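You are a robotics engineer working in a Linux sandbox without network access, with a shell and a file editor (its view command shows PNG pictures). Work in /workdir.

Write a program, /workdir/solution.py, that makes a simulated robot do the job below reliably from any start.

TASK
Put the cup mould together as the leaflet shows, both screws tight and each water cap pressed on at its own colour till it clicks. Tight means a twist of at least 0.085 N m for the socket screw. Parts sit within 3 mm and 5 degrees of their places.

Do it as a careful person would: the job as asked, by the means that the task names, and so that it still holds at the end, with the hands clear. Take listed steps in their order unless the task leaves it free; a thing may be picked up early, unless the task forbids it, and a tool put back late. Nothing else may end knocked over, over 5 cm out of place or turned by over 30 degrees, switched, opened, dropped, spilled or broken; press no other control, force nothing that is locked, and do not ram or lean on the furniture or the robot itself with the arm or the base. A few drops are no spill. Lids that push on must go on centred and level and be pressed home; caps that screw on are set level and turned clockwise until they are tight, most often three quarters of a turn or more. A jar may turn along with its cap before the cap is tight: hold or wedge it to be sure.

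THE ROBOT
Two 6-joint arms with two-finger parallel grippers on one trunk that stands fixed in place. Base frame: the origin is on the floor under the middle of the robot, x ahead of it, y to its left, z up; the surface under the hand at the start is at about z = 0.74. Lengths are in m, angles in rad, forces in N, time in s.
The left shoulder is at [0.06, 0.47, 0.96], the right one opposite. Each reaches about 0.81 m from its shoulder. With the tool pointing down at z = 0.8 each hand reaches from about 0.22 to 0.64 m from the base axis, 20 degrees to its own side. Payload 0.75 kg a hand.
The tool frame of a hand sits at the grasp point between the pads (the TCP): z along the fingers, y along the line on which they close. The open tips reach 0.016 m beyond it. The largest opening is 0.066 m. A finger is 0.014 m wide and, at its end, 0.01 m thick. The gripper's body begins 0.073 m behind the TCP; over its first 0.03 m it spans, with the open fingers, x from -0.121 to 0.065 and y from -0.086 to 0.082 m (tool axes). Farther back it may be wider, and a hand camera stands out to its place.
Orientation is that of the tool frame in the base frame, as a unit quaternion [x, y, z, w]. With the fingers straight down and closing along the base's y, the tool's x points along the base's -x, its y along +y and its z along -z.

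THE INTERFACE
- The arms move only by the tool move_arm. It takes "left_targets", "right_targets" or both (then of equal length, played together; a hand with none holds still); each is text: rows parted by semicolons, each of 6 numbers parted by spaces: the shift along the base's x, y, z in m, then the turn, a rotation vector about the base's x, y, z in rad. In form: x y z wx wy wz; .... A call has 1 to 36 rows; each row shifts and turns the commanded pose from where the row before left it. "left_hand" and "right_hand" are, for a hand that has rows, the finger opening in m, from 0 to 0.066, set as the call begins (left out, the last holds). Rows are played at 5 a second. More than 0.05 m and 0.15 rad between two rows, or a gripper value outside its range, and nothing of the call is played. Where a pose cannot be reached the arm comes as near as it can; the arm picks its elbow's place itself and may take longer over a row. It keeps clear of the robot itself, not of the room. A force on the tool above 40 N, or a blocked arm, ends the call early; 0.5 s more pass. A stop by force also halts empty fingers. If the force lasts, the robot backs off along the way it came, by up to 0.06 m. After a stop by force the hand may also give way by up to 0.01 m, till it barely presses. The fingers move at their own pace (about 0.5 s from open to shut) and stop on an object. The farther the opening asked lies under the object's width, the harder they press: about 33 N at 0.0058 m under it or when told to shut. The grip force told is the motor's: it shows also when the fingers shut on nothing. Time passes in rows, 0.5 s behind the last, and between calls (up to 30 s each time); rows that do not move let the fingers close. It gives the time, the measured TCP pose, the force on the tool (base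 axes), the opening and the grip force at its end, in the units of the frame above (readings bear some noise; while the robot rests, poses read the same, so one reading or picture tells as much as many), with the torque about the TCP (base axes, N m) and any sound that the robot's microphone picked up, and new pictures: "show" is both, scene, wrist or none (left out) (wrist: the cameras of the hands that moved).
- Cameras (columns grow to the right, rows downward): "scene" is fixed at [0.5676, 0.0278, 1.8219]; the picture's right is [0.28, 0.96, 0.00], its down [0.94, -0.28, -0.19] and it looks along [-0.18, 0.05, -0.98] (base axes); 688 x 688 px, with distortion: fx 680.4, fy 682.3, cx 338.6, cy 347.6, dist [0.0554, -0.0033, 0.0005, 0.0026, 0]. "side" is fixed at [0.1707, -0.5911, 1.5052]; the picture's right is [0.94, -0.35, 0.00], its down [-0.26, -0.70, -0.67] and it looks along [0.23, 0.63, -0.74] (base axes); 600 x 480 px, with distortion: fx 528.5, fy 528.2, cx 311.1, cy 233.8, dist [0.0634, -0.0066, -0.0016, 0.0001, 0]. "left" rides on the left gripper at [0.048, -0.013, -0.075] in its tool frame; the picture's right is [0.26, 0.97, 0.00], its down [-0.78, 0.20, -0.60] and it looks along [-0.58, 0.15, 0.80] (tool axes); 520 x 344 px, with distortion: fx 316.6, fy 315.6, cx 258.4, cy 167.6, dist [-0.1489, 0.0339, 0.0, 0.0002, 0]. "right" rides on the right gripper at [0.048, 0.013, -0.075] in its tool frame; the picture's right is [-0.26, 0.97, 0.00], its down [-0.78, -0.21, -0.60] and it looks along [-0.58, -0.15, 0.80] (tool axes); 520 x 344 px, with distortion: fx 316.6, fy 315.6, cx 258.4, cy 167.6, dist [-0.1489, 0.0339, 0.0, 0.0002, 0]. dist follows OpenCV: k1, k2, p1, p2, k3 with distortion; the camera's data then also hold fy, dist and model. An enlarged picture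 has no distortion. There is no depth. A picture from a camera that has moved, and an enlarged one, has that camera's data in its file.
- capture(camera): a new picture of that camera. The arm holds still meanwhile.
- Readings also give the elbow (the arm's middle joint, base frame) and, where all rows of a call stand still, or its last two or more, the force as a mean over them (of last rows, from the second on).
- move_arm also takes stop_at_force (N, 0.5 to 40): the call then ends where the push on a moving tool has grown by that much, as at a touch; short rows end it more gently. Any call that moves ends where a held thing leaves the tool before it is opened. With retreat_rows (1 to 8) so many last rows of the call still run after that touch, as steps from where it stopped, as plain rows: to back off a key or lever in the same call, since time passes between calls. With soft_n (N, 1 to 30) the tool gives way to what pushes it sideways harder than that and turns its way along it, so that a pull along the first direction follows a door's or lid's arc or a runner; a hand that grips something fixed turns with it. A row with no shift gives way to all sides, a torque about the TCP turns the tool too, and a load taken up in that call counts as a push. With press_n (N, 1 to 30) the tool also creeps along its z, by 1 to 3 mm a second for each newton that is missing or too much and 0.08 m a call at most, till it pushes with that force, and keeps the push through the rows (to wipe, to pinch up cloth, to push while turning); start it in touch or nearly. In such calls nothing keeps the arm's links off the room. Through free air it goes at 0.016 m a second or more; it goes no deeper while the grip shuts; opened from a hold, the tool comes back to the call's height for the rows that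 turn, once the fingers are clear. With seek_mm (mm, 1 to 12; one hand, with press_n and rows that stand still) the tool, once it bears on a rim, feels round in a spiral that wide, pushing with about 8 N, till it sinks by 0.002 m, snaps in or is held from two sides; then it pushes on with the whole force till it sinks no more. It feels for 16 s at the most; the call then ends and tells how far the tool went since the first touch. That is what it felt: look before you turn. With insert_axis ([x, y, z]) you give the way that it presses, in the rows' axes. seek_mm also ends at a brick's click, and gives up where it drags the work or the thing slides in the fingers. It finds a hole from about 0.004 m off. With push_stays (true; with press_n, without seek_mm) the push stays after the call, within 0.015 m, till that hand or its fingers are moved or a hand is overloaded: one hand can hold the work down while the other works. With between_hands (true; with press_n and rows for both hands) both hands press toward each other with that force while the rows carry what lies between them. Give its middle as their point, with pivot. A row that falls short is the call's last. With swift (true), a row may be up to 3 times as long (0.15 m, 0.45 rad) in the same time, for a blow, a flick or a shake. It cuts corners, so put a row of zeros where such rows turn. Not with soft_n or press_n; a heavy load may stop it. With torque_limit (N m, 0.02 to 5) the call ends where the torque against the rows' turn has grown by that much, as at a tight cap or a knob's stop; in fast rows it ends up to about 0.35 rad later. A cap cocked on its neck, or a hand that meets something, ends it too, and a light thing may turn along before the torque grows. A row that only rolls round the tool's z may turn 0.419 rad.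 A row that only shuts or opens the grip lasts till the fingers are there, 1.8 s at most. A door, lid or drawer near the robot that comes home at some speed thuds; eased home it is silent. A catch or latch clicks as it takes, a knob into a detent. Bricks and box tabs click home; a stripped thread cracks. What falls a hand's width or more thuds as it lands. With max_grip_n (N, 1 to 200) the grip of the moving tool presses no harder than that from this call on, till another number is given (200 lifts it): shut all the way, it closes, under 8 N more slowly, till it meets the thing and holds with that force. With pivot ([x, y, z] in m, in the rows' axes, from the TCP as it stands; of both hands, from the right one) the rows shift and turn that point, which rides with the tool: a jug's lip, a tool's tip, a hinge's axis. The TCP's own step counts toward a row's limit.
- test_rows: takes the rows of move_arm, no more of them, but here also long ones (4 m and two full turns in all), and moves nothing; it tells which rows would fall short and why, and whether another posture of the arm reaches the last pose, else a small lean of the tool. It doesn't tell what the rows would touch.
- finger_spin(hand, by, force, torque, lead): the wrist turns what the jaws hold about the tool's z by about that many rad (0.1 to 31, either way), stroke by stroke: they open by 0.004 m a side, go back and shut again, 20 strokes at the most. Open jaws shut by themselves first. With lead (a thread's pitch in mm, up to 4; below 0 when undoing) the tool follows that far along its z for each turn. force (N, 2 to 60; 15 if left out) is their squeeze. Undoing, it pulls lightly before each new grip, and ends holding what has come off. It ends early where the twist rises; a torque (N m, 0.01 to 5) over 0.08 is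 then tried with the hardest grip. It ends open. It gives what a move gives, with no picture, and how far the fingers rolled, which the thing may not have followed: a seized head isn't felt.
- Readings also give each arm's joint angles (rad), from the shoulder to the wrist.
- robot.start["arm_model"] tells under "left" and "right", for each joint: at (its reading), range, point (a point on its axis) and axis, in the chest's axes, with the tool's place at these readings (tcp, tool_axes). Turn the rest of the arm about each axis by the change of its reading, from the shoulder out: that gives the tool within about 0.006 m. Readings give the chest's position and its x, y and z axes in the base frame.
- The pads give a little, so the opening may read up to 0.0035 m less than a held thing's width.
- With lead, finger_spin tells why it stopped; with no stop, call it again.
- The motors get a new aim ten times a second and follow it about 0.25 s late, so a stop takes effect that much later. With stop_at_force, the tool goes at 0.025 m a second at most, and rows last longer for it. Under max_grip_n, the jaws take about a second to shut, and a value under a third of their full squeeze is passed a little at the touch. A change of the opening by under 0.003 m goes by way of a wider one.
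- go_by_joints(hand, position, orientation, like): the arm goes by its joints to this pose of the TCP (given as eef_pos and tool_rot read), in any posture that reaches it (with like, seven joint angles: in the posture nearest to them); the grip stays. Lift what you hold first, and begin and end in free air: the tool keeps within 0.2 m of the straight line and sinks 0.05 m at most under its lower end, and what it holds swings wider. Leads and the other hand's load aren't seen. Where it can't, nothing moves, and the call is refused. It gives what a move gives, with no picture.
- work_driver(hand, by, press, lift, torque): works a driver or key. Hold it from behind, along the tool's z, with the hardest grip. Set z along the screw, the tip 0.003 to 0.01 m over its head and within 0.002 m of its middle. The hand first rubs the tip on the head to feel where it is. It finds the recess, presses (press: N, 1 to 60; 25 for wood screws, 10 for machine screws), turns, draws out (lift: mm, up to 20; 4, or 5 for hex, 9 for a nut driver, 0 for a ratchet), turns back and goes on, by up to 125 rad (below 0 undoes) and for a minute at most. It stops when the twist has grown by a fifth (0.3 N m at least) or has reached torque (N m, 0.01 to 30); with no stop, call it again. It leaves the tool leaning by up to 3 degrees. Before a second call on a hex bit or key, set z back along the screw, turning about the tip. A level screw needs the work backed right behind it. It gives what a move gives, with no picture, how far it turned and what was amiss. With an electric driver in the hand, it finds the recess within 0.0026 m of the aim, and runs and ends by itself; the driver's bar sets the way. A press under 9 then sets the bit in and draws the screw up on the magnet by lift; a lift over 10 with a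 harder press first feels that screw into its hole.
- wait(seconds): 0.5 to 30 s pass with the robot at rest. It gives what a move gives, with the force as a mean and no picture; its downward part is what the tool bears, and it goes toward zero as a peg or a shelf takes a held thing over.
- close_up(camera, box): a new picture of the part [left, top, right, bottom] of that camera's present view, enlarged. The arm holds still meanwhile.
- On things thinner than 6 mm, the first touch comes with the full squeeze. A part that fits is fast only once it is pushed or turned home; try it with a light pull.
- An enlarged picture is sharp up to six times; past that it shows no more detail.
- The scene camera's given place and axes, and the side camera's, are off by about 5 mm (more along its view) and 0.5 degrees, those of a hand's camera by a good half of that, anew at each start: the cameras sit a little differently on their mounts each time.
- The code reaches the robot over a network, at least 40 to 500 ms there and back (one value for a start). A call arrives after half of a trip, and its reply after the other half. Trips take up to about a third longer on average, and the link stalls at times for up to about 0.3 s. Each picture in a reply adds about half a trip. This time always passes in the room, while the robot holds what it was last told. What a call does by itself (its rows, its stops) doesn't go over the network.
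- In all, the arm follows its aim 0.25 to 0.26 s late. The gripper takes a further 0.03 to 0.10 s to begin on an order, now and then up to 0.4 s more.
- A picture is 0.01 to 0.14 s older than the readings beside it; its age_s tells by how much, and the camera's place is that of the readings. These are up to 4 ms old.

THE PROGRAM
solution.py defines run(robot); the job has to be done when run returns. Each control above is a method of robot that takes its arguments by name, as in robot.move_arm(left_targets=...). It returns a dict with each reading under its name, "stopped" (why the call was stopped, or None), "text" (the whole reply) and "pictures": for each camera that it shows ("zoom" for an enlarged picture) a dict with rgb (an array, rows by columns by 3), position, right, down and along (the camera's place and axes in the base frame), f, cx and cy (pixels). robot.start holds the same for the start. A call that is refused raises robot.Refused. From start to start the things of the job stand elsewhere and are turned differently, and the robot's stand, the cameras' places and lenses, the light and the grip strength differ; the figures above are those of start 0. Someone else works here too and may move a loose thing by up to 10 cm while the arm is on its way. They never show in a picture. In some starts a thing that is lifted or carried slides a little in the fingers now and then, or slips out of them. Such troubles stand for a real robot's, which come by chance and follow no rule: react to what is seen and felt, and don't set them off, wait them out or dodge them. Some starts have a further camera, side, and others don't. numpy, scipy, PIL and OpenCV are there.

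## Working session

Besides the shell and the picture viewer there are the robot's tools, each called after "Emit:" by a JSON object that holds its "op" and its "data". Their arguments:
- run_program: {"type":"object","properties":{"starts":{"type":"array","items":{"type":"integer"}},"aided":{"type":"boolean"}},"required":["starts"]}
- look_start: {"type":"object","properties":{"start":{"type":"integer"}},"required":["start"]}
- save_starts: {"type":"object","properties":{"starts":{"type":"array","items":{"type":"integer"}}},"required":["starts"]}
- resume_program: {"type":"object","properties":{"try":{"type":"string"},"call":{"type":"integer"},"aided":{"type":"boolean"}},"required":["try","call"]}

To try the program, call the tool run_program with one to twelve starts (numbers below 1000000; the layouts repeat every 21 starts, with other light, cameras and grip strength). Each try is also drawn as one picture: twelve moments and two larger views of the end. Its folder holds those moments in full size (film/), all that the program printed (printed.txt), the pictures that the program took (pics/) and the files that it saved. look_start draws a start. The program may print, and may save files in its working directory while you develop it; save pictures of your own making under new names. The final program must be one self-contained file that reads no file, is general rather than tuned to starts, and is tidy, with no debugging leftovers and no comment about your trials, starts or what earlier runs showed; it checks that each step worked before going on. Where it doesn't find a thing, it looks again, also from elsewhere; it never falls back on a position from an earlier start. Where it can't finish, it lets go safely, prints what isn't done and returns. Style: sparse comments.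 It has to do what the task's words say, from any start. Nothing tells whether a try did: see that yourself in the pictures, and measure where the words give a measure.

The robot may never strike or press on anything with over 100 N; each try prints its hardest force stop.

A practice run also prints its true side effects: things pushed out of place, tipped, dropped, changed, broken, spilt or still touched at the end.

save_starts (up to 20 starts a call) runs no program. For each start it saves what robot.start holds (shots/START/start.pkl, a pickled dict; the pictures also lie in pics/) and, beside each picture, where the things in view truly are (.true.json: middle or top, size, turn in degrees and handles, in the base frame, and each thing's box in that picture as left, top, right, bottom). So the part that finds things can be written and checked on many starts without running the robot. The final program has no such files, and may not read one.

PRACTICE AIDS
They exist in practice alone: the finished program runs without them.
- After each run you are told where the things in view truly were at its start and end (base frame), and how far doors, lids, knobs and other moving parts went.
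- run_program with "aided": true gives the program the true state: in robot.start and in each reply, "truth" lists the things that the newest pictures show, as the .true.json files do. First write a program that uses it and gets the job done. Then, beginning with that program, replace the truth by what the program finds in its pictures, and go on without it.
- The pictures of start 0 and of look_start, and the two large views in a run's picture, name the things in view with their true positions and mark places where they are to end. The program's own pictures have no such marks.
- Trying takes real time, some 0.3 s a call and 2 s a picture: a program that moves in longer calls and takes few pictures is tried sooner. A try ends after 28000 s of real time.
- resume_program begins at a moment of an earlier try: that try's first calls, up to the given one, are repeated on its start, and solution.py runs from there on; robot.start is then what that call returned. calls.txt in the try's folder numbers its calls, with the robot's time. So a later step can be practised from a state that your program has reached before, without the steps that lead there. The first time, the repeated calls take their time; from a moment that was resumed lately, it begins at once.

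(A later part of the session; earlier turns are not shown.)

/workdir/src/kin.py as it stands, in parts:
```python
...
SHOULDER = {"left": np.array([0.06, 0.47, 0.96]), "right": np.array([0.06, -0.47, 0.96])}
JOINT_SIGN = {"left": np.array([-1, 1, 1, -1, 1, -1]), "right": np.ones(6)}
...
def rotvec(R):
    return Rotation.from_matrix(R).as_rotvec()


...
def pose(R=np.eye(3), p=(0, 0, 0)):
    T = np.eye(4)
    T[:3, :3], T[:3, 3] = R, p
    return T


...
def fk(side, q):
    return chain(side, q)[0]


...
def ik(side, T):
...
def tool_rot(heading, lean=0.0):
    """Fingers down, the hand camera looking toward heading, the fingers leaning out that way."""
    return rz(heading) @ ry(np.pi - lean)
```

```bash
cd /workdir && ls my pics start0/pics shots/0 shots/0/pics runs/006_start9 && cat shots/0/pics/*scene.true.json | head -c 3500; cat solution.py | tail -50
```

```text
my:
fix.png
leaf.png
pnp9.pkl
pnp9b.pkl
r.png
sc0.png
sc12.png
sc18.png
sc6.png
z.png

pics:

runs/006_start9:
calls.txt
film
film.png
fr.pkl
pics
printed.txt
solution.py

shots/0:
pics
start.pkl

shots/0/pics:
000_left.json
000_left.png
000_left.true.json
000_right.json
000_right.png
000_right.true.json
000_scene.json
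000_scene.png
000_scene.true.json
000_side.json
000_side.png
000_side.true.json

start0/pics:
000_left.json
000_left.png
000_right.json
000_right.png
000_scene.json
000_scene.png
000_side.json
000_side.png
{"time_s": 0.0, "things": [{"name": "blue stripper plate", "centre": [0.368, 0.351, 0.745], "size": [0.17, 0.052, 0.01], "yaw": -122.0, "tilt": 0, "foot_top_z": [0.74, 0.75], "box": [446, 282, 558, 335]}, {"name": "thick cavity plate", "centre": [0.489, 0.409, 0.754], "size": [0.17, 0.052, 0.028], "yaw": 83.0, "tilt": 0, "foot_top_z": [0.74, 0.768], "box": [505, 340, 626, 393]}, {"name": "black runner plate", "centre": [0.637, 0.32, 0.747], "size": [0.17, 0.052, 0.014], "yaw": -10.0, "tilt": 0, "foot_top_z": [0.74, 0.754], "box": [514, 417, 571, 535]}, {"name": "guide pillar", "centre": [0.597, 0.13, 0.779], "size": [0.012, 0.012, 0.07], "yaw": -90.0, "tilt": 0, "foot_top_z": [0.744, 0.814], "box": [411, 481, 423, 489]}, {"name": "copper core", "centre": [0.644, -0.021, 0.767], "size": [0.03, 0.03, 0.054], "yaw": -69.0, "tilt": 0, "foot_top_z": [0.74, 0.794], "box": [317, 535, 337, 557]}, {"name": "brass stripper ring", "centre": [0.417, -0.334, 0.745], "size": [0.038, 0.038, 0.01], "yaw": -136.0, "tilt": 0, "foot_top_z": [0.74, 0.75], "box": [79, 445, 105, 470]}, {"name": "steel cavity insert", "centre": [0.394, -0.19, 0.76], "size": [0.038, 0.038, 0.04], "yaw": -135.0, "tilt": 0, "foot_top_z": [0.74, 0.78], "box": [164, 403, 192, 429]}, {"name": "guide pillar", "centre": [0.597, 0.085, 0.779], "size": [0.012, 0.012, 0.07], "yaw": -90.0, "tilt": 0, "foot_top_z": [0.744, 0.814], "box": [382, 490, 392, 499]}, {"name": "copper core", "centre": [0.505, -0.291, 0.767], "size": [0.03, 0.03, 0.054], "yaw": -154.0, "tilt": 0, "foot_top_z": [0.74, 0.794], "box": [115, 496, 141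, 518]}, {"name": "brass stripper ring", "centre": [0.35, -0.086, 0.745], "size": [0.038, 0.038, 0.01], "yaw": -11.0, "tilt": 0, "foot_top_z": [0.74, 0.75], "box": [225, 360, 248, 384]}, {"name": "steel cavity insert", "centre": [0.285, 0.012, 0.76], "size": [0.038, 0.038, 0.04], "yaw": -11.0, "tilt": 0, "foot_top_z": [0.74, 0.78], "box": [272, 301, 297, 328]}, {"name": "sprue bush", "centre": [0.436, 0.209, 0.753], "size": [0.024, 0.024, 0.026], "yaw": 20.0, "tilt": 0, "foot_top_z": [0.74, 0.765], "box": [423, 361, 439, 377]}, {"name": "wide locating ring", "centre": [0.363, 0.005, 0.746], "size": [0.048, 0.048, 0.012], "yaw": 148.0, "tilt": 0, "foot_top_z": [0.74, 0.752], "box": [278, 348, 309, 379]}, {"name": "socket screw", "centre": [0.578, 0.049, 0.752], "size": [0.01, 0.01, 0.024], "yaw": -61.0, "tilt": 0, "foot_top_z": [0.74, 0.764], "box": [356, 485, 363, 491]}, {"name": "socket screw", "centre": [0.55, 0.013, 0.752], "size": [0.01, 0.01, 0.024], "yaw": -140.0, "tilt": 0, "foot_top_z": [0.74, 0.764], "box": [328, 473, 335, 480]}, {"name": "blue water cap", "centre": [0.295, 0.174, 0.753], "size": [0.021, 0.021, 0.027], "yaw": 72.0, "tilt": 0, "foot_top_z": [0.74, 0.767], "box": [376, 285, 390, 300]}]}def proj(p,X):
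    d=np.array(X)-p['position']; x=d@p['right']/(d@p['along']); y=d@p['down']/(d@p['along'])
    k=p['dist']; r2=x*x+y*y; s=1+k[0]*r2+k[1]*r2*r2
    return p['f']*x*s+p['cx'],p['fy']*y*s+p['cy']
def rows(R): return ";".join(" ".join(f"{v:.6f}" for v in r) for r in R)
class XArm:
    def __init__(s,robot,side):
        s.r=robot; s.side=side; s.last=robot.start; s.cmd=s.T()
    def T(s): return pose(Rotation.from_quat(s.last[s.side+'_tool_rot']).as_matrix(),s.last[s.side+'_eef_pos'])
    def q(s): return np.delete(s.last[s.side+'_joint angles'],2)*JOINT_SIGN[s.side]
    def path(s,Ts,hand=None,**k):
        R=[]
        for T in Ts:
            R.append(np.r_[T[:3,3]-s.cmd[:3,3],rotvec(T[:3,:3]@s.cmd[:3,:3].T)]); s.cmd=T
        k[s.side+'_targets']=rows(R)
        if hand is not None: k[s.side+'_hand']=hand
        s.last=s.r.move_arm(**k)
        if s.last['stopped']: print('STOP',s.last['stopped'])
        return s.last
    def line(s,T,step=0.04,A=None):
        A=s.cmd if A is None else A
        d=T[:3,3]-A[:3,3]; w=rotvec(T[:3,:3]@A[:3,:3].T)
        n=int(max(1,np.ceil(np.linalg.norm(d)/step),np.ceil(np.linalg.norm(w)/0.13)))
        return [pose(rot(w*t)@A[:3,:3],A[:3,3]+d*t) for t in np.arange(1,n+1)/n]
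    def go(s,T,step=0.04,tail=0,**k): return s.path(s.line(T,step)+[T]*tail,**k)
    def err(s): T=s.T(); return np.r_[(T[:3,3]-s.cmd[:3,3])*1000,np.degrees(rotvec(T[:3,:3]@s.cmd[:3,:3].T))].round(2)
    def qerr(s): return ((ik(s.side,s.T())-ik(s.side,s.cmd))*1000).round(1)
    def force(s): return np.array(s.last[s.side+'_contact_force'])
    def tau(s): return (jacobian(s.side,s.q()).T@np.r_[s.force(),s.last[s.side+'_wrist_torque']]).round(2)
def head(side,p): d=np.array(p)-SHOULDER[side]; return np.arctan2(d[1],d[0])
rad=np.radians
def run(robot):
    out={}
    for side,sg in (('right',-1),('left',1)):
        A=XArm(robot,side); log=[]
        def rec(tag): log.append((tag,ik(side,A.cmd),ik(side,A.T()),A.q(),A.tau(),A.last['t']))
        p=np.array([0.45,sg*0.08,0.87]); T=pose(tool_rot(head(side,p),rad(20)),p)
        A.go(T); rec('go'); q0=ik(side,T); q=q0.copy()
        for s in [1]*10+[-1]*20+[1]*20+[-1]*10:
            q=q+s*np.array([1.5,2,2,3,3,3])*1e-3
            A.path([fk(side,q)]); rec('tri')
        rng=np.random.default_rng(0)
        for k in range(6):
            q=q0+rng.normal(0,0.04,6); A.go(fk(side,q)); rec('move')
            A.path([A.cmd]*5); rec('wait')
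            amp=np.array([.008,.015,.018,.02,.02,.02]); n=12
            A.path([fk(side,q+amp*(1-i/n)*(1,1,-1,-1)[i%4]) for i in range(n)]+[fk(side,q)]); rec('dither')
        out[side]=log
        A.go(pose(tool_rot(0),[0.3,sg*0.4,1.0]))
    pickle.dump(out,open('fr.pkl','wb'))
```

View /workdir/start0/pics/000_scene.png

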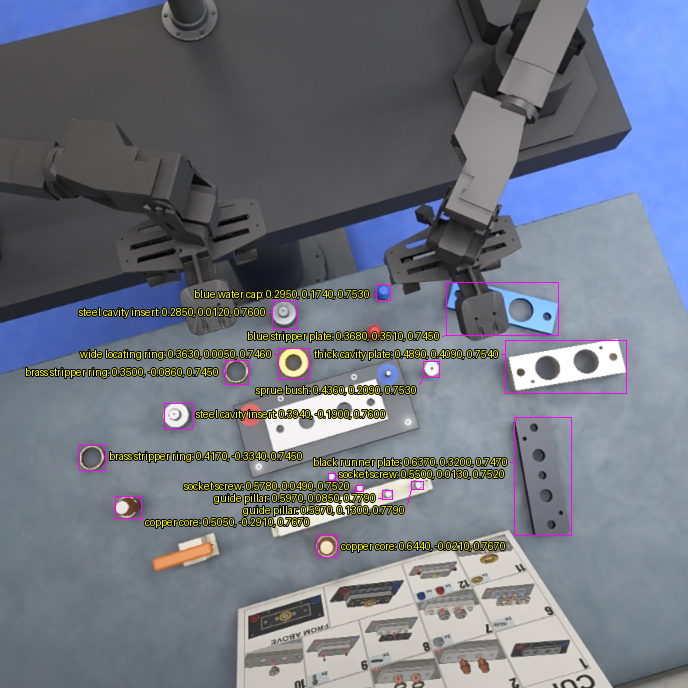

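View /workdir/start0/pics/000_side.png

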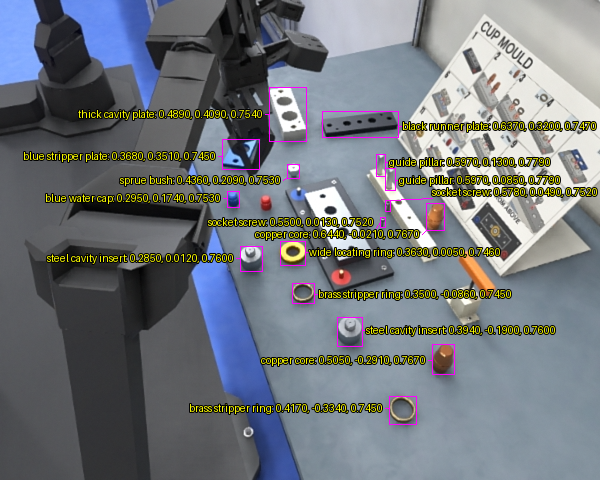

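View /workdir/my/leaf.png

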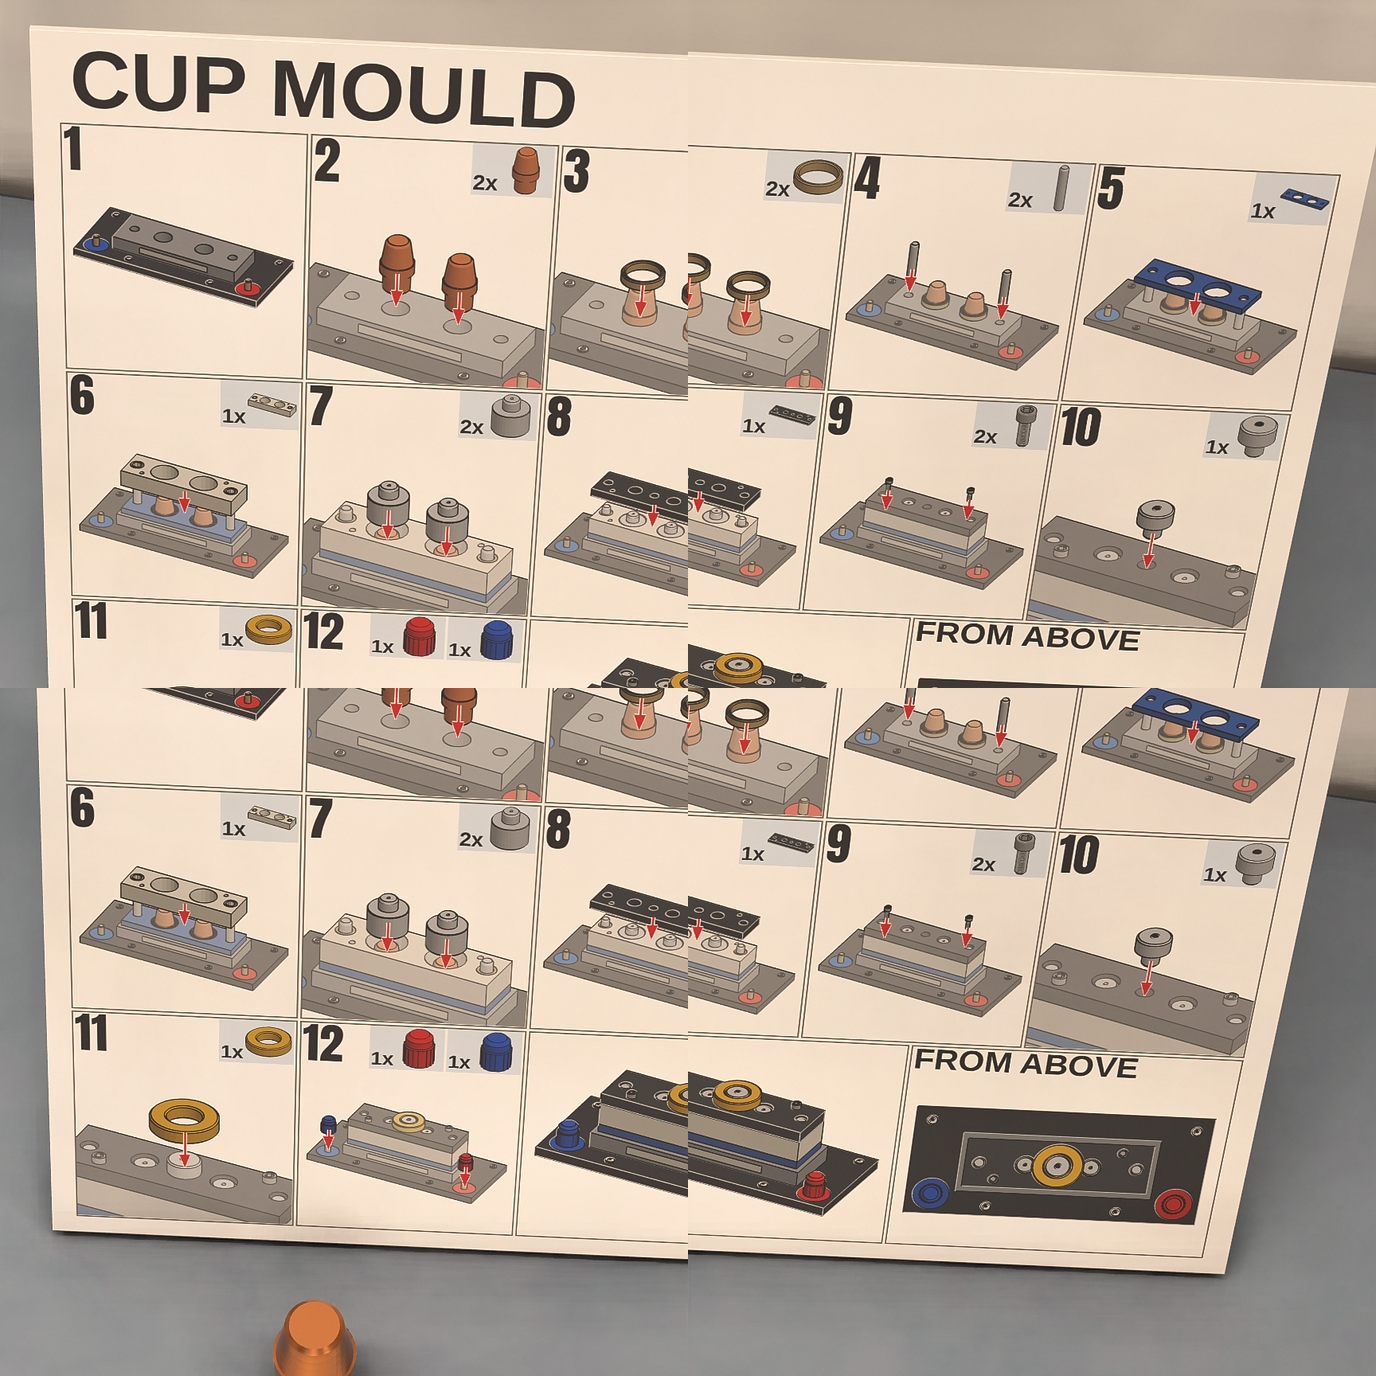

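```bash
cd /workdir && cat dev/f1.py dev/plot.py dev/g5.py dev/g6.py dev/g7.py; cat runs/006_start9/printed.txt | head -30; head -20 runs/006_start9/calls.txt
```

```text
import pickle,sys; sys.path.insert(0,'dev')
from plot import *
np.set_printoptions(precision=1,suppress=True,linewidth=160)
o=pickle.load(open('runs/006_start9/fr.pkl','rb')); R=[]
for side,L in o.items():
    tri=[l for l in L if l[0] in('go','tri')]; c=np.array([l[1] for l in tri]); q=np.array([l[2] for l in tri]); qq=np.array([l[3] for l in tri]); tau=np.array([l[4] for l in tri])
    R.append(np.hstack([plot([((c-c[0])[:,j]*1e3,(q-c[0])[:,j]*1e3),((c-c[0])[:,j]*1e3,(qq-c[0])[:,j]*1e3)],f'{side} q{j}') for j in range(6)]))
    if side=='right': R.append(np.hstack([plot([((c-q)[:,j]*1e3,tau[:,j])],f'tau vs err {j}') for j in range(6)]))
    for l in L:
        if l[0] in('move','wait','dither'): print(side,l[0],(l[2]-l[1])*1e3,l[4])
cv2.imwrite('my/z.png',np.vstack(R))
import numpy as np,cv2
def plot(series,title='',w=330,h=260):
    im=np.full((h,w,3),255,np.uint8); X=np.concatenate([np.asarray(s[0],float) for s in series]); Y=np.concatenate([np.asarray(s[1],float) for s in series])
    x0,x1,y0,y1=X.min(),X.max()+1e-9,Y.min(),Y.max()+1e-9
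    cols=[(200,0,0),(0,0,220),(0,150,0),(0,140,255),(150,0,150),(0,0,0)]
    for s,c in zip(series,cols*5):
        p=np.c_[40+(np.asarray(s[0])-x0)/(x1-x0)*(w-50),h-20-(np.asarray(s[1])-y0)/(y1-y0)*(h-40)].astype(np.int32)
        cv2.polylines(im,[p],False,c,1,cv2.LINE_AA)
        for a in p: cv2.circle(im,tuple(map(int,a)),2,c,-1)
    for t,p in ((title,(60,12)),(f'{y1:.1f}',(0,24)),(f'{y0:.1f}',(0,h-20)),(f'{x0:.1f}',(35,h-5)),(f'{x1:.1f}',(w-40,h-5))): cv2.putText(im,t,p,0,.4,(0,0,0),1,cv2.LINE_AA)
    return im
exec(open('dev/geo.py').read())
import time
V=[x for x in pickle.load(open('runs/005_start9/views.pkl','rb')) if x[0]=='right']
z=pickle.load(open('runs/005_start9/grip.pkl','rb'))
r=z[('right',0.066)]; v=View(r['pictures']['right']); v.T=inv(toolT(r,'right'))@v.T
F=fingers(0.0659); E=outline(v,F,np.eye(4)); G=grid(*[(e,.010,.001) for e in np.eye(3)]); sc=shift_scores(v,E,np.eye(4),G,3)
D,sh,C=align(v,[(F,np.eye(4))],[],v.T[:3,3],[.003]*3+[.005]*3,start=np.r_[G[sc.argmax()],0,0,0]); print(D[:3,3],sh,np.sqrt(np.diag(C)))
mount=inv(D)@v.T
B=pose(rz(-np.pi/2),[.46,.031,.74]); ims=[]; out=[]
for side,cmd,r in V:
    t0=time.time()
    v=View(r['pictures'][side]); Tr=toolT(r,side); v.T=Tr@mount
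    fx=[(fingers(r[side+'_gripper_width'],1.5),Tr)]; bodies=[(SHAPES['base'],B)]
    E=scene_outline(v,bodies,fx,5); eye=v.T[:3,3]; best=(0,)
    for a in np.radians(np.arange(-6,7,2)):
        M=motion(np.r_[0,0,0,v.T[:3,2]*a],eye)
        G=grid((v.T[:3,0],.03,.002),(v.T[:3,1],.03,.002),(v.T[:3,2],.015,.005)); sc=shift_scores(v,E,M,G,5)
        if sc.max()>best[0]: best=(sc.max(),np.r_[G[sc.argmax()],v.T[:3,2]*a])
    D,sh,C=align(v,bodies,fx,eye,[.02]*3+[.1]*3,(12,10,8,6,4,3,2,2),best[1])
    ims.append(draw(v,[(SHAPES['base'],D@B)],1,others=fx))
    Tt=inv(D)@Tr; q=np.delete(r[side+'_joint angles'],2)
    print(round(best[0],2),round(sh,2),((Tt-Tr)[:3,3]*1000).round(1),np.degrees(rotvec(Tt[:3,:3]@Tr[:3,:3].T)).round(2),'dq',((ik(side,Tt)-ik(side,Tr))*1000).round(1),'q',q.round(2),round(time.time()-t0,1))
    out.append((Tr,Tt,cmd))
pickle.dump(out,open('my/pnp9.pkl','wb'))
cv2.imwrite('my/z.png',np.vstack([np.hstack(ims[i:i+4]) for i in (0,4,8)])[...,::-1])
exec(open('dev/geo.py').read())
from scipy.optimize import least_squares
O=pickle.load(open('my/pnp9b.pkl','rb')); side='right'
def grav(q):
    T,P,A=chain(side,q); W=P[4]; masses=[(0.8,(P[1]+P[2])/2),(0.6,(P[2]+P[4])/2),(0.9,W+0.09*T[:3,2])]
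    tau=np.zeros(6)
    for j in range(6):
        for k,(m,c) in enumerate(masses):
            if j<=(1,3,5)[k]: tau[j]+=A[j]@np.cross(c-P[j],[0,0,-9.81*m])
    return tau
def model(x,Tr,cmd,use):
    q=ik(side,Tr); dq=x[:6].copy()
    if 'g' in use: dq+=x[6:12]*grav(q)
    if 'b' in use: dq+=x[22:28]*np.tanh((ik(side,cmd)-q)/0.004)
    T=fk(side,q+dq)
    if 'm' in use: T=T@pose(rot(x[19:22]),x[16:19])
    return motion(np.r_[x[12:15],0,0,x[15]],np.array([.46,.03,.74]))@T
sig=np.r_[[.03]*6,[.001,.005,.005,.01,.02,.01],.005,.005,.0001,.0001,[.0005]*3,[.003]*3,[.005]*6]
for use in ('','g','gm','gmb'):
    def f(u): 
        r=[]
        for Tr,Tt,cmd in O:
            M=model(u*sig,Tr,cmd,use); r+=[(Tt-M)[:3,3]*1000/.4,np.degrees(rotvec(Tt[:3,:3]@M[:3,:3].T))/.1]
        return np.r_[np.concatenate(r),u]
    o=least_squares(f,np.zeros(len(sig))); R=o.fun[:72].reshape(12,6)*[.4,.4,.4,.1,.1,.1]
    print(use,'rms',R.std(0).round(2),(o.x*sig*1000).round(1))
    if use=='g': print(R.round(2))
print([grav(ik(side,o[0])).round(1) for o in O[:3]])
exec(open('dev/g5.py').read().split('B=pose')[0])
O=pickle.load(open('my/pnp9.pkl','rb'))
tr=truth(9); B=pose(rz(-np.pi/2),[.46,.031,.74]); out=[]; Bs=[]
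things=[(SHAPES[k],T) for k,T in tr if k!='pillar']
for (side,cmd,r),(Tr,Tt,_) in zip(V,O):
    v=View(r['pictures'][side]); v.T=Tt@mount
    fx=[(fingers(r[side+'_gripper_width'],1.5),Tt)]; eye=v.T[:3,3]
    E=scene_outline(v,things,fx+[(SHAPES['base'],B)],3)
    G=grid((v.T[:3,0],.012,.001),(v.T[:3,1],.012,.001),(v.T[:3,2],.015,.005)); sc=shift_scores(v,E,np.eye(4),G,3)
    D,sh,C=align(v,things,fx+[(SHAPES['base'],B)],eye,[.02]*3+[.1]*3,(8,6,4,3,2,2,2,2),np.r_[G[sc.argmax()],0,0,0])
    T2=inv(D)@Tt; out.append((Tr,T2,cmd)); Bapp=inv(D)@B
    print(len(E),round(sh,2),'base appears at',((Bapp-B)[:3,3]*1000).round(1),np.degrees(rotvec(Bapp[:3,:3]@B[:3,:3].T)).round(2),'sd',(np.sqrt(np.diag(C))*[1e3,1e3,1e3,57,57,57]).round(2))
pickle.dump(out,open('my/pnp9b.pkl','wb'))
1 2.1 s move_arm
2 2.9 s move_arm
3 3.7 s move_arm
4 4.7 s move_arm
5 5.5 s move_arm
6 6.3 s move_arm
7 7.2 s move_arm
8 8.1 s move_arm
9 8.9 s move_arm
10 9.7 s move_arm
11 10.5 s move_arm
12 11.3 s move_arm
13 12.1 s move_arm
14 12.9 s move_arm
15 13.7 s move_arm
16 14.5 s move_arm
17 15.3 s move_arm
18 16.1 s move_arm
19 17.0 s move_arm
20 17.8 s move_arm
```

```bash
cd /workdir && python dev/f1.py | head -40; python - <<'E'
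import pickle,numpy as np
np.set_printoptions(precision=2,suppress=True,linewidth=160)
o=pickle.load(open('runs/006_start9/fr.pkl','rb'))
for side,L in o.items():
    e=np.array([l[1]-l[2] for l in L]); t=np.array([l[4] for l in L])
    for j in range(6):
        p=np.polyfit(e[:,j],t[:,j],1); print(side,j,p.round(3),'zero at',(-p[1]/p[0]*1e3).round(1),'res',(t[:,j]-np.polyval(p,e[:,j])).std().round(3))
E
```

```text
right move [-10.   11.8   3.8  27.6  10.4 -32.4] [-0.1 -0.3 -2.  -0.1 -1.1 -0.1]
right wait [ -9.9  11.6   3.4  28.1  12.7 -30.7] [ 0.4  0.1 -1.8  0.  -1.1 -0.1]
right dither [ -7.7   7.2  17.2  29.   -1.2 -33.8] [-0.   0.9  0.1  0.  -0.4  0. ]
right move [ -4.5 -15.4  26.3  33.5   0.4 -22.1] [-0.2  0.2  2.2 -0.   1.4  0. ]
right wait [ -4.6 -12.   20.9  33.6   2.4 -22.3] [-0.   0.7  2.4  0.1  1.4  0. ]
right dither [ -7.8   0.3  18.2  33.6  -3.9 -36.3] [ 0.3 -0.6 -1.7  0.  -0.8 -0. ]
right move [ -8.6  19.1  23.9  27.7   0.9 -27.3] [ 0.1  2.6  1.5  0.   0.2 -0. ]
right wait [ -9.1  18.8  22.2  29.7   0.4 -29. ] [ 0.1  2.2  1.  -0.1 -0.  -0.1]
right dither [ -8.2  10.6  11.   30.4   6.4 -32.6] [ 0.2  1.2  0.9  0.1  0.2 -0. ]
right move [ -8.2 -14.5  10.2  27.6   2.9 -28.7] [ 0.3 -1.4 -1.1  0.1 -0.3 -0. ]
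right wait [ -8.2 -13.9  12.5  27.4  -0.1 -26.9] [-0.8 -1.2 -0.6 -0.2 -0.1 -0. ]
right dither [ -8.   -3.1  18.   27.7   5.4 -25.6] [ 0.2 -0.2 -0.1  0.1  0.1  0.1]
right move [ -6.2  15.8  22.8  30.3   3.2 -19.6] [0.5 1.9 1.1 0.2 0.1 0. ]
right wait [ -5.7  14.4  23.3  29.    0.4 -23. ] [-0.6  1.3  0.7 -0.1 -0.   0.1]
right dither [ -5.    9.   11.7  30.2   8.4 -25.7] [-0.3  0.3 -1.3  0.  -0.9  0.1]
right move [-12.4  19.4  -0.5  26.3  12.5 -31.8] [-0.3  1.3 -0.6 -0.1 -0.9 -0. ]
right wait [-11.   17.5   2.7  30.5   9.7 -31. ] [-0.2  0.4 -2.1 -0.1 -1.5 -0.1]
right dither [ -7.7   8.6  14.4  29.1   2.  -23.3] [-0.2  0.9  0.5 -0.  -0.   0. ]
left move [  5.2  16.4  -0.7 -25.6  11.3  24.3] [ 0.  -0.2 -2.1  0.1 -1.3  0.1]
left wait [  5.9  15.7   0.9 -28.5   9.8  26.8] [-0.5  0.6 -1.4 -0.1 -1.   0. ]
left dither [  6.1   8.4  10.2 -22.5  -3.8  22.5] [-0.4  0.4 -1.5 -0.  -1.   0.1]
left move [  6.1 -12.   23.1 -18.6   2.8  26.5] [-0.6  0.6  2.1 -0.1  1.3  0.1]
left wait [  5.3 -10.9  21.  -21.9   2.3  21.2] [-0.   0.   2.   0.1  1.3  0. ]
left dither [  4.4   3.4  11.3 -21.1  -2.3  17.5] [-0.2 -0.9 -1.6 -0.  -0.7  0. ]
left move [  3.4  20.9  19.9 -22.7  -2.   19.4] [-0.1  2.6  1.6 -0.   0.2 -0. ]
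left wait [  3.9  20.5  16.8 -22.8   1.4  19.8] [-0.   1.6  0.9  0.   0.   0. ]
left dither [  6.6  13.6   8.4 -19.6   5.   21.2] [0.2 1.2 0.8 0.1 0.1 0. ]
left move [  5.7 -14.4   8.9 -26.8   2.8  21.7] [-0.1 -1.6 -1.5 -0.1 -0.5 -0. ]
left wait [  6.5 -13.5   8.8 -28.4   3.5  24.2] [ 0.1 -0.9 -0.8 -0.1 -0.2 -0.1]
left dither [  4.9   2.5   8.  -31.3   5.1  29. ] [ 0.  -0.5 -1.   0.1 -0.4  0.1]
left move [  1.3  18.8  19.4 -16.4  -0.3  26.1] [-0.3  1.8  1.   0.   0.1  0. ]
left wait [  1.4  17.7  19.8 -16.5  -2.4  19.9] [-0.7  1.4  0.3 -0.1 -0.2  0.1]
left dither [  7.4   9.3  11.7 -26.2  -3.3  23.7] [ 0.1 -0.3 -1.3  0.  -0.8  0. ]
left move [  2.1  17.    5.  -27.3   0.3  18.2] [ 0.3  0.2 -2.   0.  -1.6 -0.1]
left wait [  3.6  15.8   6.  -24.4   4.   19.9] [-0.7  0.9 -1.  -0.2 -1.  -0. ]
left dither [  4.7   9.5   9.9 -23.4   2.5  23.2] [-0.4  0.2 -0.7 -0.  -0.5  0.1]
right 0 [-9.38  0.04] zero at 4.1 res 0.288
right 1 [-76.6    0.23] zero at 3.0 res 0.641
right 2 [-157.56   -2.34] zero at -14.9 res 0.844
right 3 [-8.37 -0.25] zero at -30.2 res 0.082
right 4 [-37.27  -0.11] zero at -2.9 res 0.622
right 5 [-3.52  0.09] zero at 25.2 res 0.039
left 0 [-27.87  -0.22] zero at -7.7 res 0.272
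left 1 [-72.05   0.07] zero at 1.0 res 0.554
left 2 [-131.99   -1.56] zero at -11.9 res 0.834
left 3 [-7.88  0.18] zero at 23.1 res 0.098
left 4 [-55.05  -0.03] zero at -0.6 res 0.556
left 5 [-4.25 -0.09] zero at -20.0 res 0.046
```

View /workdir/my/z.png

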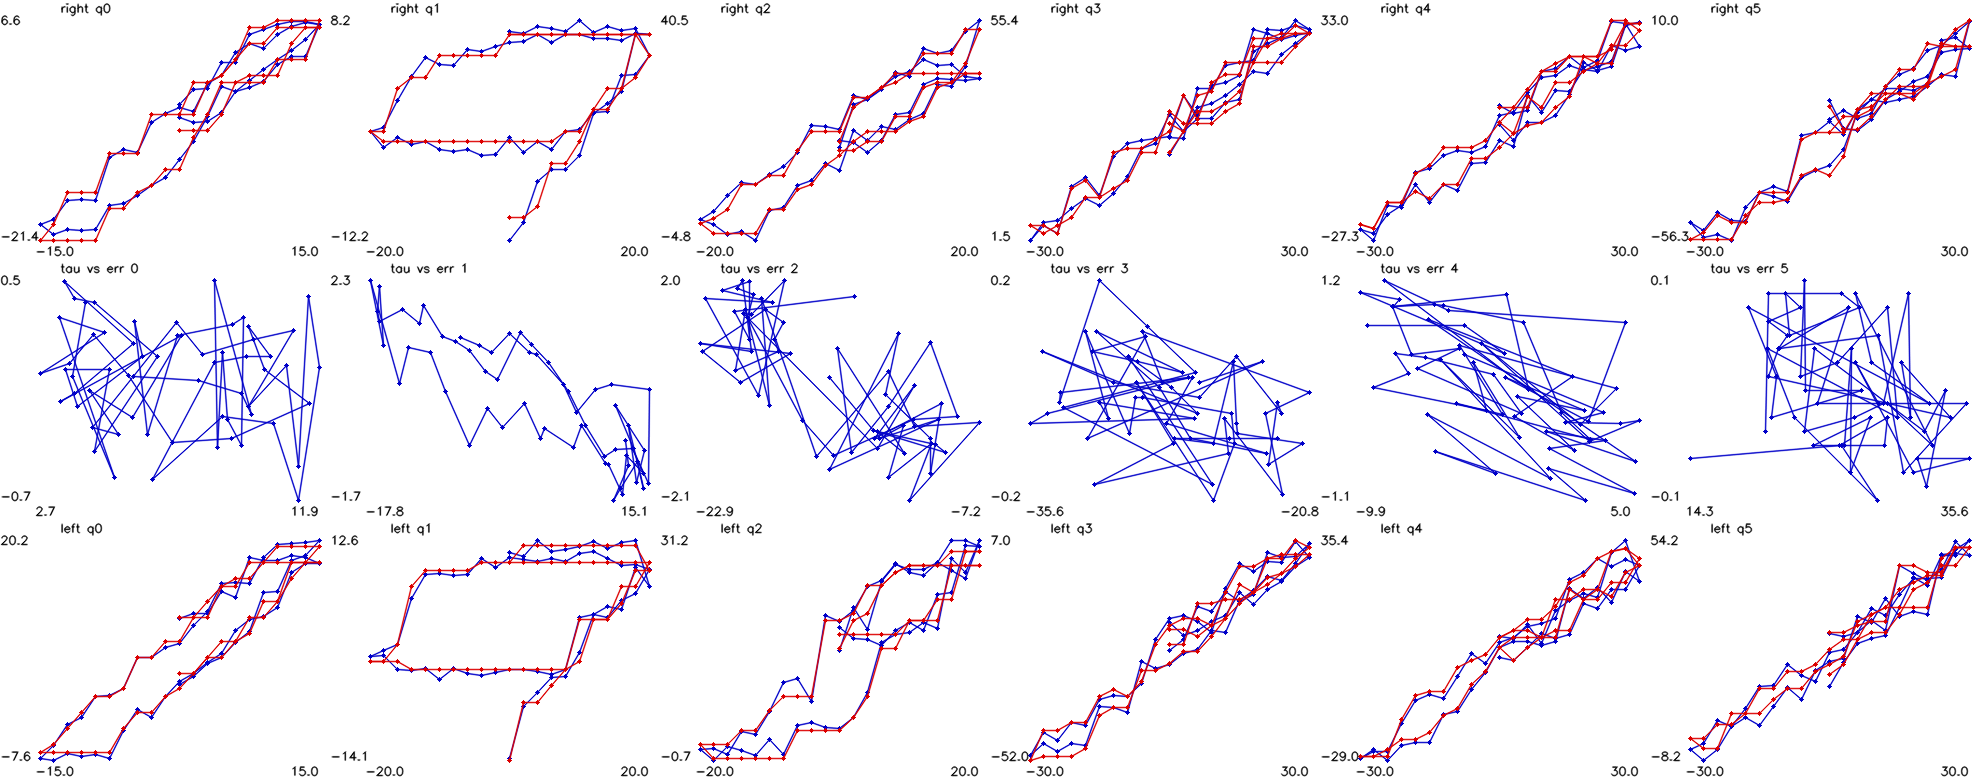

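```bash
cd /workdir && cat src/kin.py > solution.py && cat >> solution.py <<'E'
import pickle,time
np.set_printoptions(precision=1,suppress=True,linewidth=160)
def rows(R): return ";".join(" ".join(f"{v:.7f}" for v in r) for r in R)
def head(side,p): d=np.array(p)-SHOULDER[side]; return np.arctan2(d[1],d[0])
class A:
    def __init__(s,robot,side):
        s.r=robot; s.side=side; s.note(robot.start); s.log=[]
        s.edge={1:np.array([2.5,15,7,2.5,3,2.5])*1e-3,-1:-np.array([2.5,15,7,2.5,3,2.5])*1e-3}
    def note(s,r):
        s.last=r; s.q=np.delete(r[s.side+'_joint angles'],2)*JOINT_SIGN[s.side]
    def absolute(s,T):
        r=s.r.go_by_joints(hand=s.side,position=T[:3,3].tolist(),orientation=Rotation.from_matrix(T[:3,:3]).as_quat().tolist(),like=list(s.last[s.side+'_joint angles']))
        s.note(r); s.aim=T; print(r['text'][:300].replace('\n',' | '))
        print('abs lag',(ik(s.side,T)-s.q)*1e3,r['t'])
    def send(s,Q):
        R=[]
        for q in Q:
            T=fk(s.side,q); R.append(np.r_[T[:3,3]-s.aim[:3,3],rotvec(T[:3,:3]@s.aim[:3,:3].T)]); s.aim=T
        s.note(s.r.move_arm(**{s.side+'_targets':rows(R)}))
        if s.last['stopped']: print('STOP',s.last['stopped'])
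    def step(s,goal,n=1,tol=0.0009):
        q0=s.q; c0=ik(s.side,s.aim); e=goal-q0
        c=np.where(e>tol,goal+s.edge[1],np.where(e<-tol,goal+s.edge[-1],c0))
        s.send([c0+(c-c0)*(k+1)/n for k in range(n)])
        s.log.append((q0,c0,goal,c,s.q))
        lag=c-s.q
        for sg in (1,-1):
            m=(e*sg>tol)
            s.edge[sg]=np.where(m,s.edge[sg]+0.7*(lag-s.edge[sg]),s.edge[sg])
def run(robot):
    out={}
    for side,sg in (('right',-1),('left',1)):
        a=A(robot,side); rng=np.random.default_rng(1)
        p=np.array([0.45,sg*0.12,0.9]); a.absolute(pose(tool_rot(head(side,p),0.35),p))
        for k in range(8):
            p=np.array([0.45,sg*0.12,0.88])+rng.uniform(-1,1,3)*[.05,.06,.02]; T=pose(tool_rot(head(side,p)+rng.uniform(-.3,.3),rng.uniform(.3,.45)),p)
            goal=ik(side,T); txt=''
            for it in range(5):
                a.step(goal,7 if it==0 else 1); txt+=str((fk(side,a.q)-T)[:3,3]*1e3)+' '
            print(txt,(a.q-goal)*1e3)
            txt='   down '
            for it in range(5):
                T=pose(T[:3,:3],T[:3,3]-[0,0,.004]); a.step(ik(side,T),2); txt+=str((fk(side,a.q)-T)[:3,3]*1e3)+' '
            print(txt)
        print(a.edge[1]*1e3,a.edge[-1]*1e3)
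        a.absolute(a.aim)
        a.absolute(pose(tool_rot(0),[0.25,sg*0.45,1.05])); out[side]=a.log
    pickle.dump(out,open('fr.pkl','wb'))
E
```

```text
(no output)
```

Emit:
{"op": "run_program", "data": {"starts": [9], "aided": true}}

```text
start 9: the program ran to its end; ended at 176 s after 166 calls; force stops 0; side effects: none; picture: runs/007_start9/film.png
truly, at the start (base frame, m): blue stripper plate middle [0.274, 0.322, 0.745], turned -91.0 degrees; thick cavity plate middle [0.489, 0.255, 0.754], turned -90.0 degrees; black runner plate middle [0.506, 0.412, 0.747], turned -169.0 degrees; guide pillar middle [0.597, 0.13, 0.779], turned -90.0 degrees; copper core middle [0.655, -0.152, 0.767], turned -140.0 degrees; brass stripper ring middle [0.544, -0.068, 0.745], turned 150.0 degrees; steel cavity insert middle [0.414, -0.253, 0.76], turned -169.0 degrees; guide pillar middle [0.597, 0.085, 0.779], turned -90.0 degrees; copper core middle [0.504, -0.137, 0.767], turned 92.0 degrees; brass stripper ring middle [0.378, -0.061, 0.745], turned 53.0 degrees; steel cavity insert middle [0.31, -0.037, 0.76], turned 73.0 degrees; sprue bush middle [0.391, -0.164, 0.753], turned -53.0 degrees; wide locating ring middle [0.531, -0.284, 0.746], turned 88.0 degrees; socket screw middle [0.656, -0.076, 0.752], turned -54.0 degrees; socket screw middle [0.485, -0.189, 0.752], turned 89.0 degrees; blue water cap middle [0.394, 0.23, 0.753], turned 126.0 degrees
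truly, at the end (base frame, m): blue stripper plate middle [0.274, 0.322, 0.745], turned -91.0 degrees; thick cavity plate middle [0.489, 0.255, 0.754], turned -90.0 degrees; black runner plate middle [0.506, 0.412, 0.747], turned -169.0 degrees; guide pillar middle [0.597, 0.13, 0.779], turned -90.0 degrees; copper core middle [0.655, -0.152, 0.767], turned -140.0 degrees; brass stripper ring middle [0.544, -0.068, 0.745], turned 150.0 degrees; steel cavity insert middle [0.414, -0.253, 0.76], turned -169.0 degrees; guide pillar middle [0.597, 0.085, 0.779], turned -90.0 degrees; copper core middle [0.504, -0.137, 0.767], turned 92.0 degrees; brass stripper ring middle [0.378, -0.061, 0.745], turned 53.0 degrees; steel cavity insert middle [0.31, -0.037, 0.76], turned 73.0 degrees; sprue bush middle [0.391, -0.164, 0.753], turned -53.0 degrees; wide locating ring middle [0.531, -0.284, 0.746], turned 88.0 degrees; socket screw middle [0.656, -0.076, 0.752], turned -54.0 degrees; socket screw middle [0.485, -0.189, 0.752], turned 89.0 degrees; blue water cap middle [0.394, 0.23, 0.753], turned 126.0 degrees
 2.6  2.  -8.7  5. ] 89.6
[ -3.9   2.5 -10.2] [-2.5  3.4 -5.9] [-1.8  0.6 -1.5] [ 1.3 -0.1  1.4] [-2.6 -0.1 -9.2]  [-2.9 17.7  2.2 -1.5 -3.  -3.2]
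   down [-1.3 -1.  -1. ] [-0.8  0.9 -4. ] [1.1 0.4 0.1] [ 0.2 -0.  -1. ] [-1.   1.  -1.8] 
[-0.6  1.   1. ] [0.5 0.6 1.7] [ 0.2 -0.3  0.4] [-0.4 -0.9 -0.6] [-0.7  1.1 -1.5]  [0.5 2.2 0.5 1.2 4.7 1.1]
   down [0.9 1.  0.4] [-0.5 -0.5 -0.2] [-0.3 -0.6 -0.4] [0.1 0.3 0.7] [-0.   0.7 -1.4] 
[-0.8  0.9 -1.2] [ 0.1  0.8 -1.8] [ 0.9 -2.7  1.9] [ 0.6  0.8 -0.3] [-0.1  0.9 -0.5]  [ 2.3 -0.6  2.5 -4.5 -0.4 -3. ]
   down [0.7 0.1 0.5] [0.5 0.5 0.2] [-0.4 -0.4 -0.1] [-0.1 -0.7  0.1] [ 0.9  0.8 -0.1] 
[-0.  -0.7 -0.5] [-0.1 -1.2  0.6] [ 0.  -0.5  0.4] [-0.8 -1.3  1.5] [ 1.1 -0.3  1.7]  [ 2.2 -0.6 -4.4 -3.8  2.3  6.5]
   down [-0.9  1.2 -2. ] [ 1.1 -1.2  0.4] [ 0.9 -1.1  0.7] [-0.5 -1.   0.1] [-0.9 -0.7  1. ] 
[ 0.1  0.2 -2. ] [-0.2  0.4 -0.8] [-0.3  0.2 -0.1] [-0.5  0.3 -0. ] [-0.5 -0.2 -1.1]  [-1.4  1.4  1.3  3.  -1.2 -3.1]
   down [-0.6 -0.5 -1.3] [ 0.1 -0.  -0.2] [-0.1  0.1  1.1] [-0.  -0.1 -0.6] [-0.3  0.1 -1.1] 
[ 0.  -0.2  0.9] [-0.6 -0.3  0.4] [-1.1 -0.1 -0.8] [1.2 0.5 0.1] [ 0.3 -1.1  1.3]  [ 0.3 -0.3 -3.4 -6.6  1.8  7. ]
   down [-0.7  0.3 -0.3] [-0.5 -0.6  0.1] [1.  0.7 0.4] [ 0.4 -0.8 -0.2] [-0.9  1.1 -2.3] 
[-0.6  0.3  0.1] [ 0.1  0.7 -0.7] [-0.4 -0.4 -1.1] [-0.8 -0.4 -0.6] [0.6 0.7 1. ]  [  0.3  -5.4   8.4   6.9 -10.7  -6.2]
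   down [-0.2  0.9  0.6] [-0.7 -0.4  1.5] [-0.3 -1.2  0.2] [-0.2 -0.2  0.7] [-0.2  0.8 -0.8] 
[ 0.2  0.9 -0.4] [ 0.7  0.5 -0.6] [-0.1 -0.8 -1.6] [-0.1  0.8 -1.6] [-0.8  0.1 -0.2]  [-1.   0.9 -1.8  0.8  5.6 -1.2]
   down [ 1.7 -0.9  1.3] [ 0.3  0.7 -1.2] [-1.3 -0.  -0.3] [ 0.2 -0.3  0.8] [ 0.5  0.6 -0.7] 
[ 3.1 -8.3  1.1  4.1 -8.4  0.3] [ -3.9 -38.7  -9.5  -3.5  -6.9  -1.9]
t: 174.0 | left_eef_pos: [0.4914, 0.0652, 0.8595] | left_tool_rot: [0.376, 0.914, -0.057, 0.141] | left_contact_force: [-0.4, -0.4, 2.5] | left_wrist_torque: [0.07, 0.14, 0.03] | left_gripper_width: 0.0662 | left_gripper_force: 0.1 | left_joint angles: [0.75, 0.738, 0.0, 1.141, 0.009, 0.956, -0.035] | left_elbow: [
abs lag [-4.2 -9.   1.8  3.8 -7.7 -1.5] 174.0
t: 176.3 | left_eef_pos: [0.2517, 0.4498, 1.0484] | left_tool_rot: [0.001, 1.0, 0.001, -0.004] | left_contact_force: [3.6, -0.2, 2.2] | left_wrist_torque: [0.02, -0.17, 0.01] | left_gripper_width: 0.0662 | left_gripper_force: 0.0 | left_joint angles: [0.106, -0.548, 0.0, 2.115, 0.0, 1.583, 0.105] | left_elbow: [-0.
abs lag [  1.1 -12.1   2.9   0.    0.8   0.1] 176.3
```

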